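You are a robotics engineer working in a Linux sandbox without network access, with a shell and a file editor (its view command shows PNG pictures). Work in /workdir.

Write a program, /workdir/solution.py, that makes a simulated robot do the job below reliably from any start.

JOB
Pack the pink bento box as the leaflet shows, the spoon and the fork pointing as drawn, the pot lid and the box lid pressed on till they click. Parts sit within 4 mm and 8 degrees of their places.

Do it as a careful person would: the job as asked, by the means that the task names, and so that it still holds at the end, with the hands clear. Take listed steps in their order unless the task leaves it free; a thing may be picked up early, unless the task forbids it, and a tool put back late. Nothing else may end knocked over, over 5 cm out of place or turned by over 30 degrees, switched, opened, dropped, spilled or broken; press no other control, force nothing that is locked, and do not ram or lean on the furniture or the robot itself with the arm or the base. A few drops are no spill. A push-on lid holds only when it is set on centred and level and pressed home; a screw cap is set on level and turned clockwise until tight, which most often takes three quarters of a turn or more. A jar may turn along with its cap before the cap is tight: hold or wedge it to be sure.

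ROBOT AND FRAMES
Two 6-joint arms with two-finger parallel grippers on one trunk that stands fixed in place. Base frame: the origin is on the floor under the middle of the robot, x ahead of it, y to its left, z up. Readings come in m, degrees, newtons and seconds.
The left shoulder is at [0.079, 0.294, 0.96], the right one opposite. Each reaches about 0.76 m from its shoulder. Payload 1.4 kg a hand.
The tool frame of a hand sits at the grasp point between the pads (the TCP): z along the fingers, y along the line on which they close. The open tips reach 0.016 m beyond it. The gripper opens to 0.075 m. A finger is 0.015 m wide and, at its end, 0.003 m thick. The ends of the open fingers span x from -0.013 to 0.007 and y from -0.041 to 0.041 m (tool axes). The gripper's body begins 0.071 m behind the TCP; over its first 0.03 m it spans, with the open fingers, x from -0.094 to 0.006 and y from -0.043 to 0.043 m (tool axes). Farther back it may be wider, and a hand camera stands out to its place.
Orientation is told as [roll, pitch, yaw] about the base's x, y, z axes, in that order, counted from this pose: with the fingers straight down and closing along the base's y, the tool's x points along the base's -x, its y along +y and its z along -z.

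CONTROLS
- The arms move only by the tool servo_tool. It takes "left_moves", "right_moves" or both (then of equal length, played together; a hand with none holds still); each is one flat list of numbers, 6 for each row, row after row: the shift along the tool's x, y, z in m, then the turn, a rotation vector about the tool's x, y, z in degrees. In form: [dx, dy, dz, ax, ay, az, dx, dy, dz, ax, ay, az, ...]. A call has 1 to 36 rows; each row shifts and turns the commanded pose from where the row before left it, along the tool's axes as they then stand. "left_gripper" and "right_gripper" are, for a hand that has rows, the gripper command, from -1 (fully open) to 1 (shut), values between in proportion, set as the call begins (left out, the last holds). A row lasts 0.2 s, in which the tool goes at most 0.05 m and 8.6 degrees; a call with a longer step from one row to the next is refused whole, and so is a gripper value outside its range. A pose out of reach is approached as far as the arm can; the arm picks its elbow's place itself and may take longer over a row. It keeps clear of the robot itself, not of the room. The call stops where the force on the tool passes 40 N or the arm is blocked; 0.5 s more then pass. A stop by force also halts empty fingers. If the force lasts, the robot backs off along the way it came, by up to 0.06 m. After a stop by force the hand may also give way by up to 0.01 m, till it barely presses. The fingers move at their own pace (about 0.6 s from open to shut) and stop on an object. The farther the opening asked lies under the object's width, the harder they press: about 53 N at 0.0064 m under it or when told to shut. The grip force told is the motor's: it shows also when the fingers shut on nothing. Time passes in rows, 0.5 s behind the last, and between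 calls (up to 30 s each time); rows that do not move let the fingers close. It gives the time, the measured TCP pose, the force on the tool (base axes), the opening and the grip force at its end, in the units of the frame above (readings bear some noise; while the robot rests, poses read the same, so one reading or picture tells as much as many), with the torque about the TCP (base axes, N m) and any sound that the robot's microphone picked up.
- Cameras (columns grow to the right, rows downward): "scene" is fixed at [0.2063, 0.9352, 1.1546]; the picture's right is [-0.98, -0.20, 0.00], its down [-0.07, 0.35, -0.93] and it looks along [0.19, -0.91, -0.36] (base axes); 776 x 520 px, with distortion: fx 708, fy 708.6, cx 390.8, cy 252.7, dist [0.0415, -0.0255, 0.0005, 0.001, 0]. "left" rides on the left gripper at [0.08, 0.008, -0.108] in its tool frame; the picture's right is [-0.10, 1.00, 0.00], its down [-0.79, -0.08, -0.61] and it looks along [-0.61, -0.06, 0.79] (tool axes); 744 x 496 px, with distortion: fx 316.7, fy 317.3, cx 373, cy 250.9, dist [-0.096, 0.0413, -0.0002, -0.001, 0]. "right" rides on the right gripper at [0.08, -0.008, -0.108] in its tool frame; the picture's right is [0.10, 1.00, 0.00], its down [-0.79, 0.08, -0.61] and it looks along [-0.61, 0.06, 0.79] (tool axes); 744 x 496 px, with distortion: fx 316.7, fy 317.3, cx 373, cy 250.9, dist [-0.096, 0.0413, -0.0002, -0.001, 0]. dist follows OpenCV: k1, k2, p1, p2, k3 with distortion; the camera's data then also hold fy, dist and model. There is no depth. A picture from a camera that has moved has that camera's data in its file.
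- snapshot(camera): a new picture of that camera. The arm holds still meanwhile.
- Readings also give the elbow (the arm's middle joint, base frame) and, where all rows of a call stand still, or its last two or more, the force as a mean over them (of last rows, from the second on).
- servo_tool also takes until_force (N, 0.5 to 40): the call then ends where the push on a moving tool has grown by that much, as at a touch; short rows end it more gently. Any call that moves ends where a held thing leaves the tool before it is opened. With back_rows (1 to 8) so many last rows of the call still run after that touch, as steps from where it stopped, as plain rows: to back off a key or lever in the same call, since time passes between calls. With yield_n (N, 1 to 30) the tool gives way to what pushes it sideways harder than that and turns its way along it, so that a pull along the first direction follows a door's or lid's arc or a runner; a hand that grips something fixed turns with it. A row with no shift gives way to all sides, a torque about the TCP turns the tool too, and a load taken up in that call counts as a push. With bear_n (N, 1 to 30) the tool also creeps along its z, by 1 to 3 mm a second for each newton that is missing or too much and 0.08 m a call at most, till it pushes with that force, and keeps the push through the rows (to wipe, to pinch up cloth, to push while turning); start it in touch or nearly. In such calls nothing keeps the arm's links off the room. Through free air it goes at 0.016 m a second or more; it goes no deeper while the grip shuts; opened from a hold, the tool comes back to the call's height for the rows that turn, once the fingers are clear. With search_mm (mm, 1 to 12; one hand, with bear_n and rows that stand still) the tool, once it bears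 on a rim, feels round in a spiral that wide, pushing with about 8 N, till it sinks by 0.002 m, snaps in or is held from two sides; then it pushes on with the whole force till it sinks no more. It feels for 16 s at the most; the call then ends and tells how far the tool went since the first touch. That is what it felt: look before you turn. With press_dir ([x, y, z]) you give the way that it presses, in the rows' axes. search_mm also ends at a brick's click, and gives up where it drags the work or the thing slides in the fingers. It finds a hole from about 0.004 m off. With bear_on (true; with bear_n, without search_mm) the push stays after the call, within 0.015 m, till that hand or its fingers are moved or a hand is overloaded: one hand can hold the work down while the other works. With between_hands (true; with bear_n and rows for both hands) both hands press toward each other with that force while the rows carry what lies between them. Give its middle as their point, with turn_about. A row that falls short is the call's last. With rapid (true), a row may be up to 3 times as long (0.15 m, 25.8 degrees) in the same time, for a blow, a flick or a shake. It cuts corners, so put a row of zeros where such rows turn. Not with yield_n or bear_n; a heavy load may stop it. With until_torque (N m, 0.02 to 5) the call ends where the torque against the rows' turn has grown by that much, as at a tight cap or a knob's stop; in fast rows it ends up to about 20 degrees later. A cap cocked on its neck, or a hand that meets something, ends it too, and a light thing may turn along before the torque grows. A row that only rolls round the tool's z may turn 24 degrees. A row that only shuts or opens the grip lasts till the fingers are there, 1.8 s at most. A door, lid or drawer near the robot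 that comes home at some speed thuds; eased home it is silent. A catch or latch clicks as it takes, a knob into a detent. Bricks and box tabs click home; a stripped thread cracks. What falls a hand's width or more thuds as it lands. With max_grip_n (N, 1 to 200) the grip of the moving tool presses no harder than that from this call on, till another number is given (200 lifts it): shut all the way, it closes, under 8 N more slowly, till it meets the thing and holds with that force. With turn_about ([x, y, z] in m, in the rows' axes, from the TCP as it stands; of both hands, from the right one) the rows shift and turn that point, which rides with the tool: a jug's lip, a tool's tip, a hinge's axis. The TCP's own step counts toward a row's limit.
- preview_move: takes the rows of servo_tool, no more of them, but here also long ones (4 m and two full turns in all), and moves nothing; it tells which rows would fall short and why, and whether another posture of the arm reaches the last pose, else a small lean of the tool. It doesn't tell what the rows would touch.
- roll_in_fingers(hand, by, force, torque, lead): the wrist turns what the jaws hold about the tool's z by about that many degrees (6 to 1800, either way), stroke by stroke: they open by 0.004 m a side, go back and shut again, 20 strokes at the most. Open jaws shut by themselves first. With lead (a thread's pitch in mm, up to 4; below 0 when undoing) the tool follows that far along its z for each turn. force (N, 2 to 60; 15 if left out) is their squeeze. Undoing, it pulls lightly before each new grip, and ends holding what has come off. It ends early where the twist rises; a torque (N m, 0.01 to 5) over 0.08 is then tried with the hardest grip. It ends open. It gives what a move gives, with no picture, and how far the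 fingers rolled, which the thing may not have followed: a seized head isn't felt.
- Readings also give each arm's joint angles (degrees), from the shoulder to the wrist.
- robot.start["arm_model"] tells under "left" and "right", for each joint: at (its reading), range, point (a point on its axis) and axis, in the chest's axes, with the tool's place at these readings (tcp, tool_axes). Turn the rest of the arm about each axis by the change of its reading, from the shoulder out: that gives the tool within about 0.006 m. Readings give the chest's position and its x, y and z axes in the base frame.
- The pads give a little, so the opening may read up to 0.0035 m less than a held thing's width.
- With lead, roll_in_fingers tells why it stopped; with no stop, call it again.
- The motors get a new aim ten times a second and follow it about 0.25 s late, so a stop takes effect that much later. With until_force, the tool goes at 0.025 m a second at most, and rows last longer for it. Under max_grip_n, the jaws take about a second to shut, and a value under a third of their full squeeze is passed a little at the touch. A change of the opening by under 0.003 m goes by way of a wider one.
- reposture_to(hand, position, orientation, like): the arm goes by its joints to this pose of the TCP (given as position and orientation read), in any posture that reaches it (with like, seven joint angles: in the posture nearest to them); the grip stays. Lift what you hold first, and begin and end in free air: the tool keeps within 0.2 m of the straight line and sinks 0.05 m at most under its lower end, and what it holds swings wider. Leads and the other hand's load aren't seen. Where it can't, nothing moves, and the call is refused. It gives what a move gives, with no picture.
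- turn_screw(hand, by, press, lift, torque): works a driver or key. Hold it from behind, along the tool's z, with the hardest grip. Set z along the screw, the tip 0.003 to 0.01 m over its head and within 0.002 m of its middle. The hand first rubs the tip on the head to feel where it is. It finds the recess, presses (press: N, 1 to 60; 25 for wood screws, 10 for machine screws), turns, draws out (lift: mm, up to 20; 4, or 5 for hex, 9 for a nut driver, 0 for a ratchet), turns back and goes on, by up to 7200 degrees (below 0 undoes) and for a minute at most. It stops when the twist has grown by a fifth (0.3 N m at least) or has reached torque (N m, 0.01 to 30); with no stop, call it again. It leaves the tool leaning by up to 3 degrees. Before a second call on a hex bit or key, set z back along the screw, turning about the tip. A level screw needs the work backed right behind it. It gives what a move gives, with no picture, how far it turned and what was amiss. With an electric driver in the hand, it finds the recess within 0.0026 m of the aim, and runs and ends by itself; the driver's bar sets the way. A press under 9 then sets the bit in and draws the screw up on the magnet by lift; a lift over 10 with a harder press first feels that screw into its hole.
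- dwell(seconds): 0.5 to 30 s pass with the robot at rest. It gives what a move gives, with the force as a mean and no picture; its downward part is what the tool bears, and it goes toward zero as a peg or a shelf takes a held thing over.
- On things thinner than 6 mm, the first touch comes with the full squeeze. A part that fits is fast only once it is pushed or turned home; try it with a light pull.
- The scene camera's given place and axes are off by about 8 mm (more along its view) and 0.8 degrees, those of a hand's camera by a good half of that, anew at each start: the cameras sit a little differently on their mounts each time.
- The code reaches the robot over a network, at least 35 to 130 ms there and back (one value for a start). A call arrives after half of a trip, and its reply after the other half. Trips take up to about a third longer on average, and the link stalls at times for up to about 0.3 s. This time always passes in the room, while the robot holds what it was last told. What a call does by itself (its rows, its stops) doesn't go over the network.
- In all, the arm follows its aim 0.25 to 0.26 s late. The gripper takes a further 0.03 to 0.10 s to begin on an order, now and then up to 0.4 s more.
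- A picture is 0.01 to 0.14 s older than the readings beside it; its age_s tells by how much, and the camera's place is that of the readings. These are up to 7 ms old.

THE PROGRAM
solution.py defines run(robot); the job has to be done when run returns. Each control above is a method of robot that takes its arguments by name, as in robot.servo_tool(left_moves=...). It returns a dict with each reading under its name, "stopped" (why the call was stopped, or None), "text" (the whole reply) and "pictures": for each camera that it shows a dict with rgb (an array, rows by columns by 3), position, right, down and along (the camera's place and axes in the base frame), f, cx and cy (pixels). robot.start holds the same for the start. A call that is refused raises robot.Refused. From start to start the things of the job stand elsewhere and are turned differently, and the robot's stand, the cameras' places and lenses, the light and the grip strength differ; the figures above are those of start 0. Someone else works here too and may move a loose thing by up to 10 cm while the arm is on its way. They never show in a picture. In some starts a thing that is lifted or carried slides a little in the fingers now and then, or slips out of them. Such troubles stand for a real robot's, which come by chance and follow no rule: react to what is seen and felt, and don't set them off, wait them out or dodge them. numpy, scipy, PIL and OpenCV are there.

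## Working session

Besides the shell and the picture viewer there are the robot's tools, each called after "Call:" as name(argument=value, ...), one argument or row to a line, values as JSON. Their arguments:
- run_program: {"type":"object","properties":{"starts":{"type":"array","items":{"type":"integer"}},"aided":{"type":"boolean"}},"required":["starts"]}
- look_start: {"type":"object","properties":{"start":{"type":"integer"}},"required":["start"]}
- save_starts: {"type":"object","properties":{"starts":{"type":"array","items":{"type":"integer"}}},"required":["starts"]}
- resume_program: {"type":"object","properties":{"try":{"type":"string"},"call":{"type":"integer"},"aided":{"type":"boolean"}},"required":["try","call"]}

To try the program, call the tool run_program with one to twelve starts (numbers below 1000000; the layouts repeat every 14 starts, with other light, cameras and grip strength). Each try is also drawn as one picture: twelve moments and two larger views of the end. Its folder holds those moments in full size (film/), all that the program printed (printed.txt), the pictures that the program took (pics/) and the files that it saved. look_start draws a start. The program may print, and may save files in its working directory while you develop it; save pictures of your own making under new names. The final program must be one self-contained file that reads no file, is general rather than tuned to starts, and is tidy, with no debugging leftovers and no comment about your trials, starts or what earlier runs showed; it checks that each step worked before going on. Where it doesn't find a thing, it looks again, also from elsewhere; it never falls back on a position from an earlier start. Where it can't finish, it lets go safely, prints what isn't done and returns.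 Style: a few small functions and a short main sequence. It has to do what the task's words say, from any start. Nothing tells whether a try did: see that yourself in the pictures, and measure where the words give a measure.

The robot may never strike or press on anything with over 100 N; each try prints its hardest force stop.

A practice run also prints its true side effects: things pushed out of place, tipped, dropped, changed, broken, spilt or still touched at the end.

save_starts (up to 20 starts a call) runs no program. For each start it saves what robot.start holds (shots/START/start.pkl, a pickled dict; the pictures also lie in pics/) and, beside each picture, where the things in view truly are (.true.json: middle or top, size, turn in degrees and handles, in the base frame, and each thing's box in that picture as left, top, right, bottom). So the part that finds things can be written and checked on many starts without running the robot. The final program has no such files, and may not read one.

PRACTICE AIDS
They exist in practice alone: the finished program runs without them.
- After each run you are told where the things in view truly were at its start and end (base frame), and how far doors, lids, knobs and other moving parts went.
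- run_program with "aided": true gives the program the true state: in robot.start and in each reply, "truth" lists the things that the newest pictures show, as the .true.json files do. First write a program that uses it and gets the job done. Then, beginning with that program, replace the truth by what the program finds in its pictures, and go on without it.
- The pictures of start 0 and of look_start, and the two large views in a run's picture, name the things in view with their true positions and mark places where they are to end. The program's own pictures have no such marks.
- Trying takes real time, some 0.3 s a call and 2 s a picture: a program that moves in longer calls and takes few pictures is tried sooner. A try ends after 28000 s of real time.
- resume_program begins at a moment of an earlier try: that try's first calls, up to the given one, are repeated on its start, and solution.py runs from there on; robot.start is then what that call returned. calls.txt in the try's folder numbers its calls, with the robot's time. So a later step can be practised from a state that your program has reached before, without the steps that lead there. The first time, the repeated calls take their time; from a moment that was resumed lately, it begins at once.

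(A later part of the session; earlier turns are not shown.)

Call:
run_program(
  starts=[128],
)

```text
start 128: the program ran to its end; ended at 990 s after 624 calls; force stops 0; side effects: none; picture: runs/065_start128/film.png
truly, at the start (base frame, m): pink bento box middle [0.394, -0.086, 0.774], turned 58.0 degrees; long white divider middle [0.683, 0.183, 0.763], turned -6.0 degrees; short teal divider middle [0.586, 0.117, 0.767], turned -90.0 degrees; rice roll middle [0.445, 0.185, 0.763], turned 93.0 degrees; rice roll middle [0.59, 0.027, 0.759], turned 161.0 degrees; rice roll middle [0.492, 0.278, 0.763], turned -136.0 degrees; rice roll middle [0.593, -0.076, 0.759], turned 50.0 degrees; yellow fluted cup middle [0.467, 0.413, 0.756], turned 68.0 degrees; cherry tomato middle [0.545, 0.112, 0.761], turned -19.0 degrees; white sauce pot middle [0.373, 0.373, 0.755], turned 74.0 degrees; cream cutlery deck middle [0.398, -0.317, 0.757], turned -90.0 degrees; blue baby spoon middle [0.398, -0.443, 0.755], turned -180.0 degrees; orange baby fork middle [0.544, -0.443, 0.755], turned -180.0 degrees; green pot lid middle [0.697, 0.252, 0.753], turned -46.0 degrees; teal bento lid middle [0.544, -0.317, 0.762], turned -90.0 degrees; yellow tray middle [0.471, -0.345, 0.751], turned -90.0 degrees
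truly, at the end (base frame, m): pink bento box middle [0.412, -0.056, 0.774], turned -178.0 degrees; long white divider middle [0.412, -0.057, 0.767], turned -87.0 degrees; short teal divider middle [0.368, -0.058, 0.767], turned 2.0 degrees; rice roll middle [0.474, -0.079, 0.763], turned 81.0 degrees; rice roll middle [0.434, -0.028, 0.763], turned -138.0 degrees; rice roll middle [0.473, -0.027, 0.763], turned -114.0 degrees; rice roll middle [0.433, -0.082, 0.763], turned 62.0 degrees; yellow fluted cup middle [0.367, -0.03, 0.76], turned -30.0 degrees; cherry tomato middle [0.367, -0.031, 0.764], turned -68.0 degrees; white sauce pot middle [0.369, -0.085, 0.759], turned -94.0 degrees; cream cutlery deck middle [0.412, -0.056, 0.793], turned 2.0 degrees; blue baby spoon middle [0.413, -0.086, 0.795], turned -178.0 degrees; orange baby fork middle [0.409, -0.026, 0.795], turned -178.0 degrees; green pot lid middle [0.369, -0.085, 0.772], turned -134.0 degrees; teal bento lid middle [0.412, -0.056, 0.809], turned 2.0 degrees; yellow tray middle [0.471, -0.345, 0.751], turned -90.0 degrees
Trying again: the roll is not where it was.
Trying again: the roll slipped out.
Trying again: the fork does not slip in.
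The box is packed and closed.
```

```bash
cd /workdir; cmp solution.py tmp/final_v6.py && echo v6; ls -ld --time-style=full-iso runs/06[3-5]*/printed.txt | awk '{print $7,$9}'
```

```text
v6
14:42:38.534199713 runs/063_start120/printed.txt
14:45:57.614190772 runs/063_start121/printed.txt
14:42:27.322200216 runs/063_start122/printed.txt
14:43:15.658198046 runs/063_start124/printed.txt
14:42:12.478200883 runs/063_start125/printed.txt
14:46:01.934190578 runs/063_start129/printed.txt
14:47:01.990187881 runs/063_start130/printed.txt
15:30:20.538071183 runs/064_start123/printed.txt
15:31:24.830068296 runs/064_start126/printed.txt
15:31:48.934067214 runs/064_start127/printed.txt
15:25:06.062085306 runs/064_start128/printed.txt
15:31:53.062067028 runs/064_start131/printed.txt
15:32:36.826065063 runs/064_start132/printed.txt
15:32:34.238065179 runs/064_start133/printed.txt
16:09:33.397965519 runs/065_start128/printed.txt
```

```bash
cd /workdir/runs; for r in $(ls | cut -d_ -f1 | sort -u | tail -28); do n=$(ls -d ${r}_* | wc -l); b=$(stat -c %W ${r}_* | sort -n | head -1); s=$(stat -c %Y ${r}_*/solution.py 2>/dev/null| sort -n | head -1); e=$(stat -c %Y ${r}_*/printed.txt 2>/dev/null | sort -n | tail -1); c=$(cat ${r}_*/calls.txt 2>/dev/null| wc -l); [ $n -ge 5 ] && echo $r n=$n calls=$c birth=$(date -d @$b +%T) sol=$(date -d @$s +%T) end=$(date -d @$e +%T); done
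```

```text
040 n=6 calls=1174 birth=09:13:38 sol=09:13:38 end=09:14:11
055 n=6 calls=3106 birth=11:42:46 sol=11:42:46 end=12:04:20
057 n=7 calls=4009 birth=12:21:55 sol=12:21:55 end=12:48:39
058 n=8 calls=4372 birth=12:52:16 sol=12:52:16 end=13:25:02
062 n=8 calls=1385 birth=13:51:51 sol=13:51:52 end=13:52:46
063 n=7 calls=4264 birth=14:16:45 sol=14:16:45 end=14:47:01
064 n=7 calls=3739 birth=15:02:50 sol=15:02:50 end=15:32:36
```

Call:
run_program(
  starts=[134,135,136,137,138,139,142],
)

```text
start 134: the program ran to its end; ended at 971 s after 682 calls; force stops 0; side effects: none; picture: runs/066_start134/film.png
truly, at the start (base frame, m): pink bento box middle [0.372, -0.049, 0.774], turned 90.0 degrees; long white divider middle [0.634, 0.257, 0.763], turned -147.0 degrees; short teal divider middle [0.536, 0.167, 0.767], turned -90.0 degrees; rice roll middle [0.469, 0.144, 0.763], turned 160.0 degrees; rice roll middle [0.52, 0.079, 0.759], turned 78.0 degrees; rice roll middle [0.272, 0.066, 0.759], turned -39.0 degrees; rice roll middle [0.669, 0.352, 0.759], turned -8.0 degrees; yellow fluted cup middle [0.481, 0.448, 0.756], turned -83.0 degrees; cherry tomato middle [0.374, 0.079, 0.757], turned -175.0 degrees; white sauce pot middle [0.403, 0.427, 0.755], turned 144.0 degrees; cream cutlery deck middle [0.348, -0.267, 0.757], turned -90.0 degrees; blue baby spoon middle [0.348, -0.393, 0.755], turned -180.0 degrees; orange baby fork middle [0.246, -0.396, 0.751], turned -81.0 degrees; green pot lid middle [0.231, 0.219, 0.753], turned -125.0 degrees; teal bento lid middle [0.494, -0.267, 0.762], turned -90.0 degrees; blue tray middle [0.421, 0.235, 0.752], turned -90.0 degrees
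truly, at the end (base frame, m): pink bento box middle [0.391, -0.005, 0.774], turned -178.0 degrees; long white divider middle [0.391, -0.006, 0.767], turned 92.0 degrees; short teal divider middle [0.347, -0.007, 0.767], turned 2.0 degrees; rice roll middle [0.453, -0.029, 0.763], turned 153.0 degrees; rice roll middle [0.41, 0.025, 0.763], turned 149.0 degrees; rice roll middle [0.412, -0.031, 0.763], turned 23.0 degrees; rice roll middle [0.452, 0.026, 0.763], turned 15.0 degrees; yellow fluted cup middle [0.347, 0.022, 0.76], turned -109.0 degrees; cherry tomato middle [0.346, 0.022, 0.764], turned 144.0 degrees; white sauce pot middle [0.348, -0.036, 0.759], turned 57.0 degrees; cream cutlery deck middle [0.391, -0.005, 0.793], turned -178.0 degrees; blue baby spoon middle [0.392, -0.035, 0.795], turned -178.0 degrees; orange baby fork middle [0.391, 0.025, 0.795], turned -177.0 degrees; green pot lid middle [0.348, -0.036, 0.772], turned 169.0 degrees; teal bento lid middle [0.391, -0.005, 0.809], turned -178.0 degrees; yellow tray middle [0.421, -0.295, 0.751], turned -90.0 degrees
Trying again: the tomato is not where it was.
Trying again: the tomato is not where it was.
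Trying again: the short divider does not slip in.
Trying again: the short divider does not slip in.
The box is packed and closed.

start 135: the program ran to its end; ended at 833 s after 572 calls; force stops 0; side effects: none; picture: runs/066_start135/film.png
truly, at the start (base frame, m): pink bento box middle [0.537, -0.069, 0.774], turned 16.0 degrees; long white divider middle [0.453, 0.201, 0.767], turned 53.0 degrees; short teal divider middle [0.586, 0.117, 0.767], turned -90.0 degrees; rice roll middle [0.413, 0.389, 0.759], turned 159.0 degrees; rice roll middle [0.719, 0.302, 0.759], turned 15.0 degrees; rice roll middle [0.533, 0.221, 0.763], turned 88.0 degrees; rice roll middle [0.477, 0.109, 0.763], turned -51.0 degrees; yellow fluted cup middle [0.328, -0.141, 0.756], turned 13.0 degrees; cherry tomato middle [0.339, 0.379, 0.757], turned 33.0 degrees; white sauce pot middle [0.473, 0.401, 0.755], turned 159.0 degrees; cream cutlery deck middle [0.407, -0.289, 0.757], turned -93.0 degrees; blue baby spoon middle [0.401, -0.415, 0.755], turned 178.0 degrees; orange baby fork middle [0.547, -0.421, 0.755], turned 178.0 degrees; green pot lid middle [0.358, -0.005, 0.753], turned 117.0 degrees; teal bento lid middle [0.553, -0.295, 0.762], turned -93.0 degrees; blue tray middle [0.471, 0.185, 0.752], turned -90.0 degrees
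truly, at the end (base frame, m): pink bento box middle [0.405, -0.058, 0.774], turned 180.0 degrees; long white divider middle [0.406, -0.058, 0.767], turned -90.0 degrees; short teal divider middle [0.362, -0.058, 0.767], turned -1.0 degrees; rice roll middle [0.47, -0.085, 0.763], turned 70.0 degrees; rice roll middle [0.469, -0.029, 0.763], turned -96.0 degrees; rice roll middle [0.426, -0.03, 0.763], turned 97.0 degrees; rice roll middle [0.429, -0.084, 0.763], turned -62.0 degrees; yellow fluted cup middle [0.36, -0.031, 0.76], turned 32.0 degrees; cherry tomato middle [0.36, -0.033, 0.764], turned -127.0 degrees; white sauce pot middle [0.362, -0.085, 0.759], turned 70.0 degrees; cream cutlery deck middle [0.406, -0.058, 0.793], turned 180.0 degrees; orange baby fork middle [0.404, -0.028, 0.795], turned -180.0 degrees; green pot lid middle [0.362, -0.085, 0.772], turned 167.0 degrees; teal bento lid middle [0.405, -0.058, 0.809], turned 180.0 degrees; yellow tray middle [0.479, -0.32, 0.751], turned -93.0 degrees; blue tray middle [0.471, 0.185, 0.752], turned -90.0 degrees
Trying again: the roll is farther away than it seemed.
The box is packed and closed.

start 136: the program ran to its end; ended at 878 s after 614 calls; force stops 0; side effects: none; picture: runs/066_start136/film.png
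truly, at the start (base frame, m): pink bento box middle [0.487, 0.012, 0.774], turned -93.0 degrees; long white divider middle [0.465, 0.261, 0.767], turned -48.0 degrees; short teal divider middle [0.586, 0.217, 0.767], turned -90.0 degrees; rice roll middle [0.347, 0.445, 0.759], turned -116.0 degrees; rice roll middle [0.359, 0.043, 0.759], turned 5.0 degrees; rice roll middle [0.635, 0.453, 0.759], turned -117.0 degrees; rice roll middle [0.526, 0.394, 0.763], turned 128.0 degrees; yellow fluted cup middle [0.301, 0.231, 0.756], turned 40.0 degrees; cherry tomato middle [0.584, 0.111, 0.757], turned -108.0 degrees; white sauce pot middle [0.377, 0.335, 0.759], turned 4.0 degrees; cream cutlery deck middle [0.4, -0.216, 0.757], turned -87.0 degrees; blue baby spoon middle [0.407, -0.342, 0.755], turned -177.0 degrees; orange baby fork middle [0.553, -0.334, 0.755], turned -177.0 degrees; green pot lid middle [0.315, -0.029, 0.753], turned 176.0 degrees; teal bento lid middle [0.546, -0.208, 0.762], turned -87.0 degrees; blue tray middle [0.471, 0.285, 0.752], turned -90.0 degrees
truly, at the end (base frame, m): pink bento box middle [0.4, -0.002, 0.774], turned 180.0 degrees; long white divider middle [0.399, -0.001, 0.767], turned -90.0 degrees; short teal divider middle [0.356, -0.001, 0.767], turned 0.0 degrees; rice roll middle [0.463, -0.029, 0.763], turned -86.0 degrees; rice roll middle [0.422, -0.028, 0.763], turned 114.0 degrees; rice roll middle [0.464, 0.026, 0.763], turned -98.0 degrees; rice roll middle [0.421, 0.027, 0.763], turned 139.0 degrees; yellow fluted cup middle [0.358, 0.026, 0.76], turned -49.0 degrees; cherry tomato middle [0.357, 0.027, 0.764], turned 172.0 degrees; white sauce pot middle [0.355, -0.028, 0.759], turned -127.0 degrees;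 cream cutlery deck middle [0.4, -0.001, 0.793], turned 180.0 degrees; blue baby spoon middle [0.401, -0.031, 0.795], turned 180.0 degrees; orange baby fork middle [0.401, 0.029, 0.795], turned -180.0 degrees; green pot lid middle [0.355, -0.028, 0.772], turned -134.0 degrees; teal bento lid middle [0.4, -0.002, 0.809], turned 180.0 degrees; blue tray middle [0.472, 0.285, 0.752], turned -90.0 degrees
The box is packed and closed.

start 137: the program ran to its end; ended at 803 s after 563 calls; force stops 0; side effects: none; picture: runs/066_start137/film.png
truly, at the start (base frame, m): pink bento box middle [0.427, -0.011, 0.774], turned -91.0 degrees; long white divider middle [0.61, 0.256, 0.763], turned -132.0 degrees; short teal divider middle [0.536, 0.167, 0.767], turned -90.0 degrees; rice roll middle [0.249, 0.238, 0.759], turned -2.0 degrees; rice roll middle [0.275, 0.058, 0.759], turned 51.0 degrees; rice roll middle [0.46, 0.339, 0.763], turned -98.0 degrees; rice roll middle [0.504, 0.424, 0.759], turned 96.0 degrees; yellow fluted cup middle [0.282, -0.048, 0.756], turned -89.0 degrees; cherry tomato middle [0.467, 0.244, 0.761], turned -159.0 degrees; white sauce pot middle [0.488, 0.191, 0.759], turned -8.0 degrees; cream cutlery deck middle [0.364, -0.247, 0.757], turned -90.0 degrees; blue baby spoon middle [0.364, -0.373, 0.755], turned -180.0 degrees; orange baby fork middle [0.51, -0.373, 0.755], turned -180.0 degrees; green pot lid middle [0.301, 0.204, 0.757], turned -170.0 degrees; teal bento lid middle [0.51, -0.247, 0.762], turned -90.0 degrees; blue tray middle [0.421, 0.235, 0.752], turned -90.0 degrees
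truly, at the end (base frame, m): pink bento box middle [0.4, -0.008, 0.774], turned -179.0 degrees; long white divider middle [0.4, -0.008, 0.767], turned 91.0 degrees; short teal divider middle [0.356, -0.009, 0.767], turned 1.0 degrees; rice roll middle [0.422, 0.019, 0.763], turned 109.0 degrees; rice roll middle [0.423, -0.036, 0.763], turned 102.0 degrees; rice roll middle [0.464, -0.037, 0.763], turned 173.0 degrees; rice roll middle [0.461, 0.02, 0.763], turned 108.0 degrees; yellow fluted cup middle [0.355, 0.019, 0.76], turned -44.0 degrees; cherry tomato middle [0.353, 0.02, 0.764], turned 140.0 degrees; white sauce pot middle [0.356, -0.038, 0.759], turned -117.0 degrees; cream cutlery deck middle [0.401, -0.008, 0.793], turned -179.0 degrees; blue baby spoon middle [0.4, -0.038, 0.795], turned -178.0 degrees; orange baby fork middle [0.4, 0.023, 0.795], turned -178.0 degrees; green pot lid middle [0.356, -0.038, 0.772], turned 60.0 degrees; teal bento lid middle [0.4, -0.008, 0.809], turned -179.0 degrees; yellow tray middle [0.437, -0.275, 0.751], turned -90.0 degrees
Trying again: the cup is not where it was.
Trying again: the hand has met something over the roll.
The box is packed and closed.

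start 138: the program ran to its end; ended at 568 s after 362 calls; force stops 0; side effects: none; picture: runs/066_start138/film.png
truly, at the start (base frame, m): pink bento box middle [0.472, -0.02, 0.774], turned -177.0 degrees; long white divider middle [0.679, 0.216, 0.763], turned 158.0 degrees; short teal divider middle [0.571, 0.161, 0.767], turned -91.0 degrees; rice roll middle [0.418, 0.185, 0.763], turned -157.0 degrees; rice roll middle [0.482, 0.136, 0.763], turned 5.0 degrees; rice roll middle [0.555, 0.339, 0.763], turned -173.0 degrees; rice roll middle [0.456, 0.301, 0.763], turned -156.0 degrees; yellow fluted cup middle [0.618, -0.087, 0.756], turned -138.0 degrees; cherry tomato middle [0.494, 0.195, 0.761], turned -122.0 degrees; white sauce pot middle [0.773, 0.288, 0.755], turned -49.0 degrees; cream cutlery deck middle [0.409, -0.243, 0.757], turned -90.0 degrees; blue baby spoon middle [0.408, -0.369, 0.755], turned 180.0 degrees; orange baby fork middle [0.554, -0.37, 0.755], turned 180.0 degrees; green pot lid middle [0.36, 0.311, 0.757], turned 13.0 degrees; teal bento lid middle [0.555, -0.244, 0.762], turned -90.0 degrees; yellow tray middle [0.482, -0.272, 0.751], turned -90.0 degrees
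truly, at the end (base frame, m): pink bento box middle [0.43, -0.027, 0.774], turned -179.0 degrees; long white divider middle [0.431, -0.027, 0.767], turned 91.0 degrees; short teal divider middle [0.387, -0.029, 0.767], turned 1.0 degrees; rice roll middle [0.448, 0.011, 0.763], turned -145.0 degrees; rice roll middle [0.451, -0.053, 0.763], turned -3.0 degrees; rice roll middle [0.491, 0.001, 0.763], turned -151.0 degrees; rice roll middle [0.493, -0.055, 0.763], turned -166.0 degrees; yellow fluted cup middle [0.618, -0.087, 0.756], turned -138.0 degrees; cherry tomato middle [0.494, 0.195, 0.761], turned -121.0 degrees; white sauce pot middle [0.769, 0.287, 0.755], turned -48.0 degrees; cream cutlery deck middle [0.409, -0.243, 0.757], turned -90.0 degrees; blue baby spoon middle [0.408, -0.369, 0.755], turned 180.0 degrees; orange baby fork middle [0.554, -0.37, 0.755], turned 180.0 degrees; green pot lid middle [0.36, 0.311, 0.757], turned 13.0 degrees; teal bento lid middle [0.555, -0.244, 0.762], turned -90.0 degrees; blue tray middle [0.458, 0.231, 0.752], turned -91.0 degrees
Trying again: the long divider does not slip in.
Trying again: the roll was not gripped.
Trying again: the roll was not gripped.
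Trying again: the pot is farther away than it seemed.
Trying again: the pot is farther away than it seemed.
Trying again: the pot was not gripped.
Trying again: the pot is farther away than it seemed.
Trying again: the pot is farther away than it seemed.
Stopped: the pot is out of reach. Not packed: pot, cup, pot lid, tomato, deck, fork, spoon, lid

start 139: the program ran to its end; ended at 844 s after 605 calls; force stops 0; side effects: none; picture: runs/066_start139/film.png
truly, at the start (base frame, m): pink bento box middle [0.422, 0.026, 0.774], turned -83.0 degrees; long white divider middle [0.601, 0.452, 0.763], turned 152.0 degrees; short teal divider middle [0.536, 0.217, 0.767], turned -90.0 degrees; rice roll middle [0.387, 0.464, 0.759], turned 159.0 degrees; rice roll middle [0.348, 0.393, 0.763], turned -73.0 degrees; rice roll middle [0.251, 0.196, 0.759], turned -48.0 degrees; rice roll middle [0.473, 0.317, 0.763], turned 8.0 degrees; yellow fluted cup middle [0.288, 0.039, 0.756], turned -121.0 degrees; cherry tomato middle [0.53, 0.064, 0.757], turned -35.0 degrees; white sauce pot middle [0.507, 0.383, 0.759], turned 22.0 degrees; cream cutlery deck middle [0.341, -0.196, 0.757], turned -88.0 degrees; blue baby spoon middle [0.336, -0.387, 0.751], turned 1.0 degrees; orange baby fork middle [0.492, -0.316, 0.755], turned -178.0 degrees; green pot lid middle [0.482, 0.255, 0.757], turned 175.0 degrees; teal bento lid middle [0.487, -0.19, 0.762], turned -88.0 degrees; yellow tray middle [0.415, -0.221, 0.751], turned -88.0 degrees
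truly, at the end (base frame, m): pink bento box middle [0.4, -0.007, 0.774], turned 179.0 degrees; long white divider middle [0.399, -0.006, 0.767], turned 89.0 degrees; short teal divider middle [0.356, -0.006, 0.767], turned -1.0 degrees; rice roll middle [0.464, 0.018, 0.763], turned 127.0 degrees; rice roll middle [0.463, -0.036, 0.763], turned -175.0 degrees; rice roll middle [0.419, -0.034, 0.763], turned 42.0 degrees; rice roll middle [0.423, 0.02, 0.763], turned 17.0 degrees; yellow fluted cup middle [0.356, 0.023, 0.76], turned -80.0 degrees; cherry tomato middle [0.355, 0.023, 0.764], turned -106.0 degrees; white sauce pot middle [0.356, -0.034, 0.759], turned -9.0 degrees; cream cutlery deck middle [0.4, -0.006, 0.793], turned 179.0 degrees; blue baby spoon middle [0.4, -0.035, 0.795], turned 179.0 degrees; orange baby fork middle [0.401, 0.024, 0.795], turned 179.0 degrees; green pot lid middle [0.356, -0.034, 0.772], turned 65.0 degrees; teal bento lid middle [0.4, -0.007, 0.809], turned 179.0 degrees; blue tray middle [0.42, 0.285, 0.752], turned -90.0 degrees
Trying again: the long divider does not slip in.
Trying again: the fork does not slip in.
The box is packed and closed.

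start 142: the program ran to its end; ended at 806 s after 522 calls; force stops 0; side effects: none; picture: runs/066_start142/film.png
truly, at the start (base frame, m): pink bento box middle [0.394, -0.086, 0.774], turned 58.0 degrees; long white divider middle [0.683, 0.183, 0.763], turned -6.0 degrees; short teal divider middle [0.586, 0.117, 0.767], turned -90.0 degrees; rice roll middle [0.445, 0.185, 0.763], turned 93.0 degrees; rice roll middle [0.59, 0.027, 0.759], turned 161.0 degrees; rice roll middle [0.492, 0.278, 0.763], turned -136.0 degrees; rice roll middle [0.593, -0.076, 0.759], turned 50.0 degrees; yellow fluted cup middle [0.467, 0.412, 0.756], turned 68.0 degrees; cherry tomato middle [0.545, 0.112, 0.761], turned -19.0 degrees; white sauce pot middle [0.373, 0.373, 0.755], turned 74.0 degrees; cream cutlery deck middle [0.398, -0.317, 0.757], turned -90.0 degrees; blue baby spoon middle [0.398, -0.443, 0.755], turned -180.0 degrees; orange baby fork middle [0.544, -0.443, 0.755], turned -180.0 degrees; green pot lid middle [0.697, 0.251, 0.753], turned -46.0 degrees; teal bento lid middle [0.544, -0.317, 0.762], turned -90.0 degrees; yellow tray middle [0.471, -0.345, 0.751], turned -90.0 degrees
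truly, at the end (base frame, m): pink bento box middle [0.414, -0.06, 0.774], turned -176.0 degrees; long white divider middle [0.414, -0.06, 0.767], turned -86.0 degrees; short teal divider middle [0.371, -0.063, 0.767], turned 4.0 degrees; rice roll middle [0.48, -0.084, 0.763], turned 86.0 degrees; rice roll middle [0.434, -0.032, 0.763], turned 174.0 degrees; rice roll middle [0.477, -0.03, 0.763], turned -112.0 degrees; rice roll middle [0.436, -0.085, 0.763], turned -7.0 degrees; yellow fluted cup middle [0.369, -0.036, 0.76], turned -28.0 degrees; cherry tomato middle [0.368, -0.036, 0.764], turned -64.0 degrees; white sauce pot middle [0.371, -0.092, 0.759], turned -84.0 degrees; cream cutlery deck middle [0.415, -0.06, 0.793], turned 4.0 degrees; blue baby spoon middle [0.416, -0.089, 0.795], turned -176.0 degrees; orange baby fork middle [0.411, -0.029, 0.795], turned -176.0 degrees; green pot lid middle [0.371, -0.092, 0.772], turned -129.0 degrees; teal bento lid middle [0.414, -0.06, 0.809], turned 4.0 degrees; yellow tray middle [0.471, -0.345, 0.751], turned -90.0 degrees
Trying again: the short divider does not slip in.
Trying again: the roll is not where it was.
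Trying again: the roll has met something.
The box is packed and closed.
```

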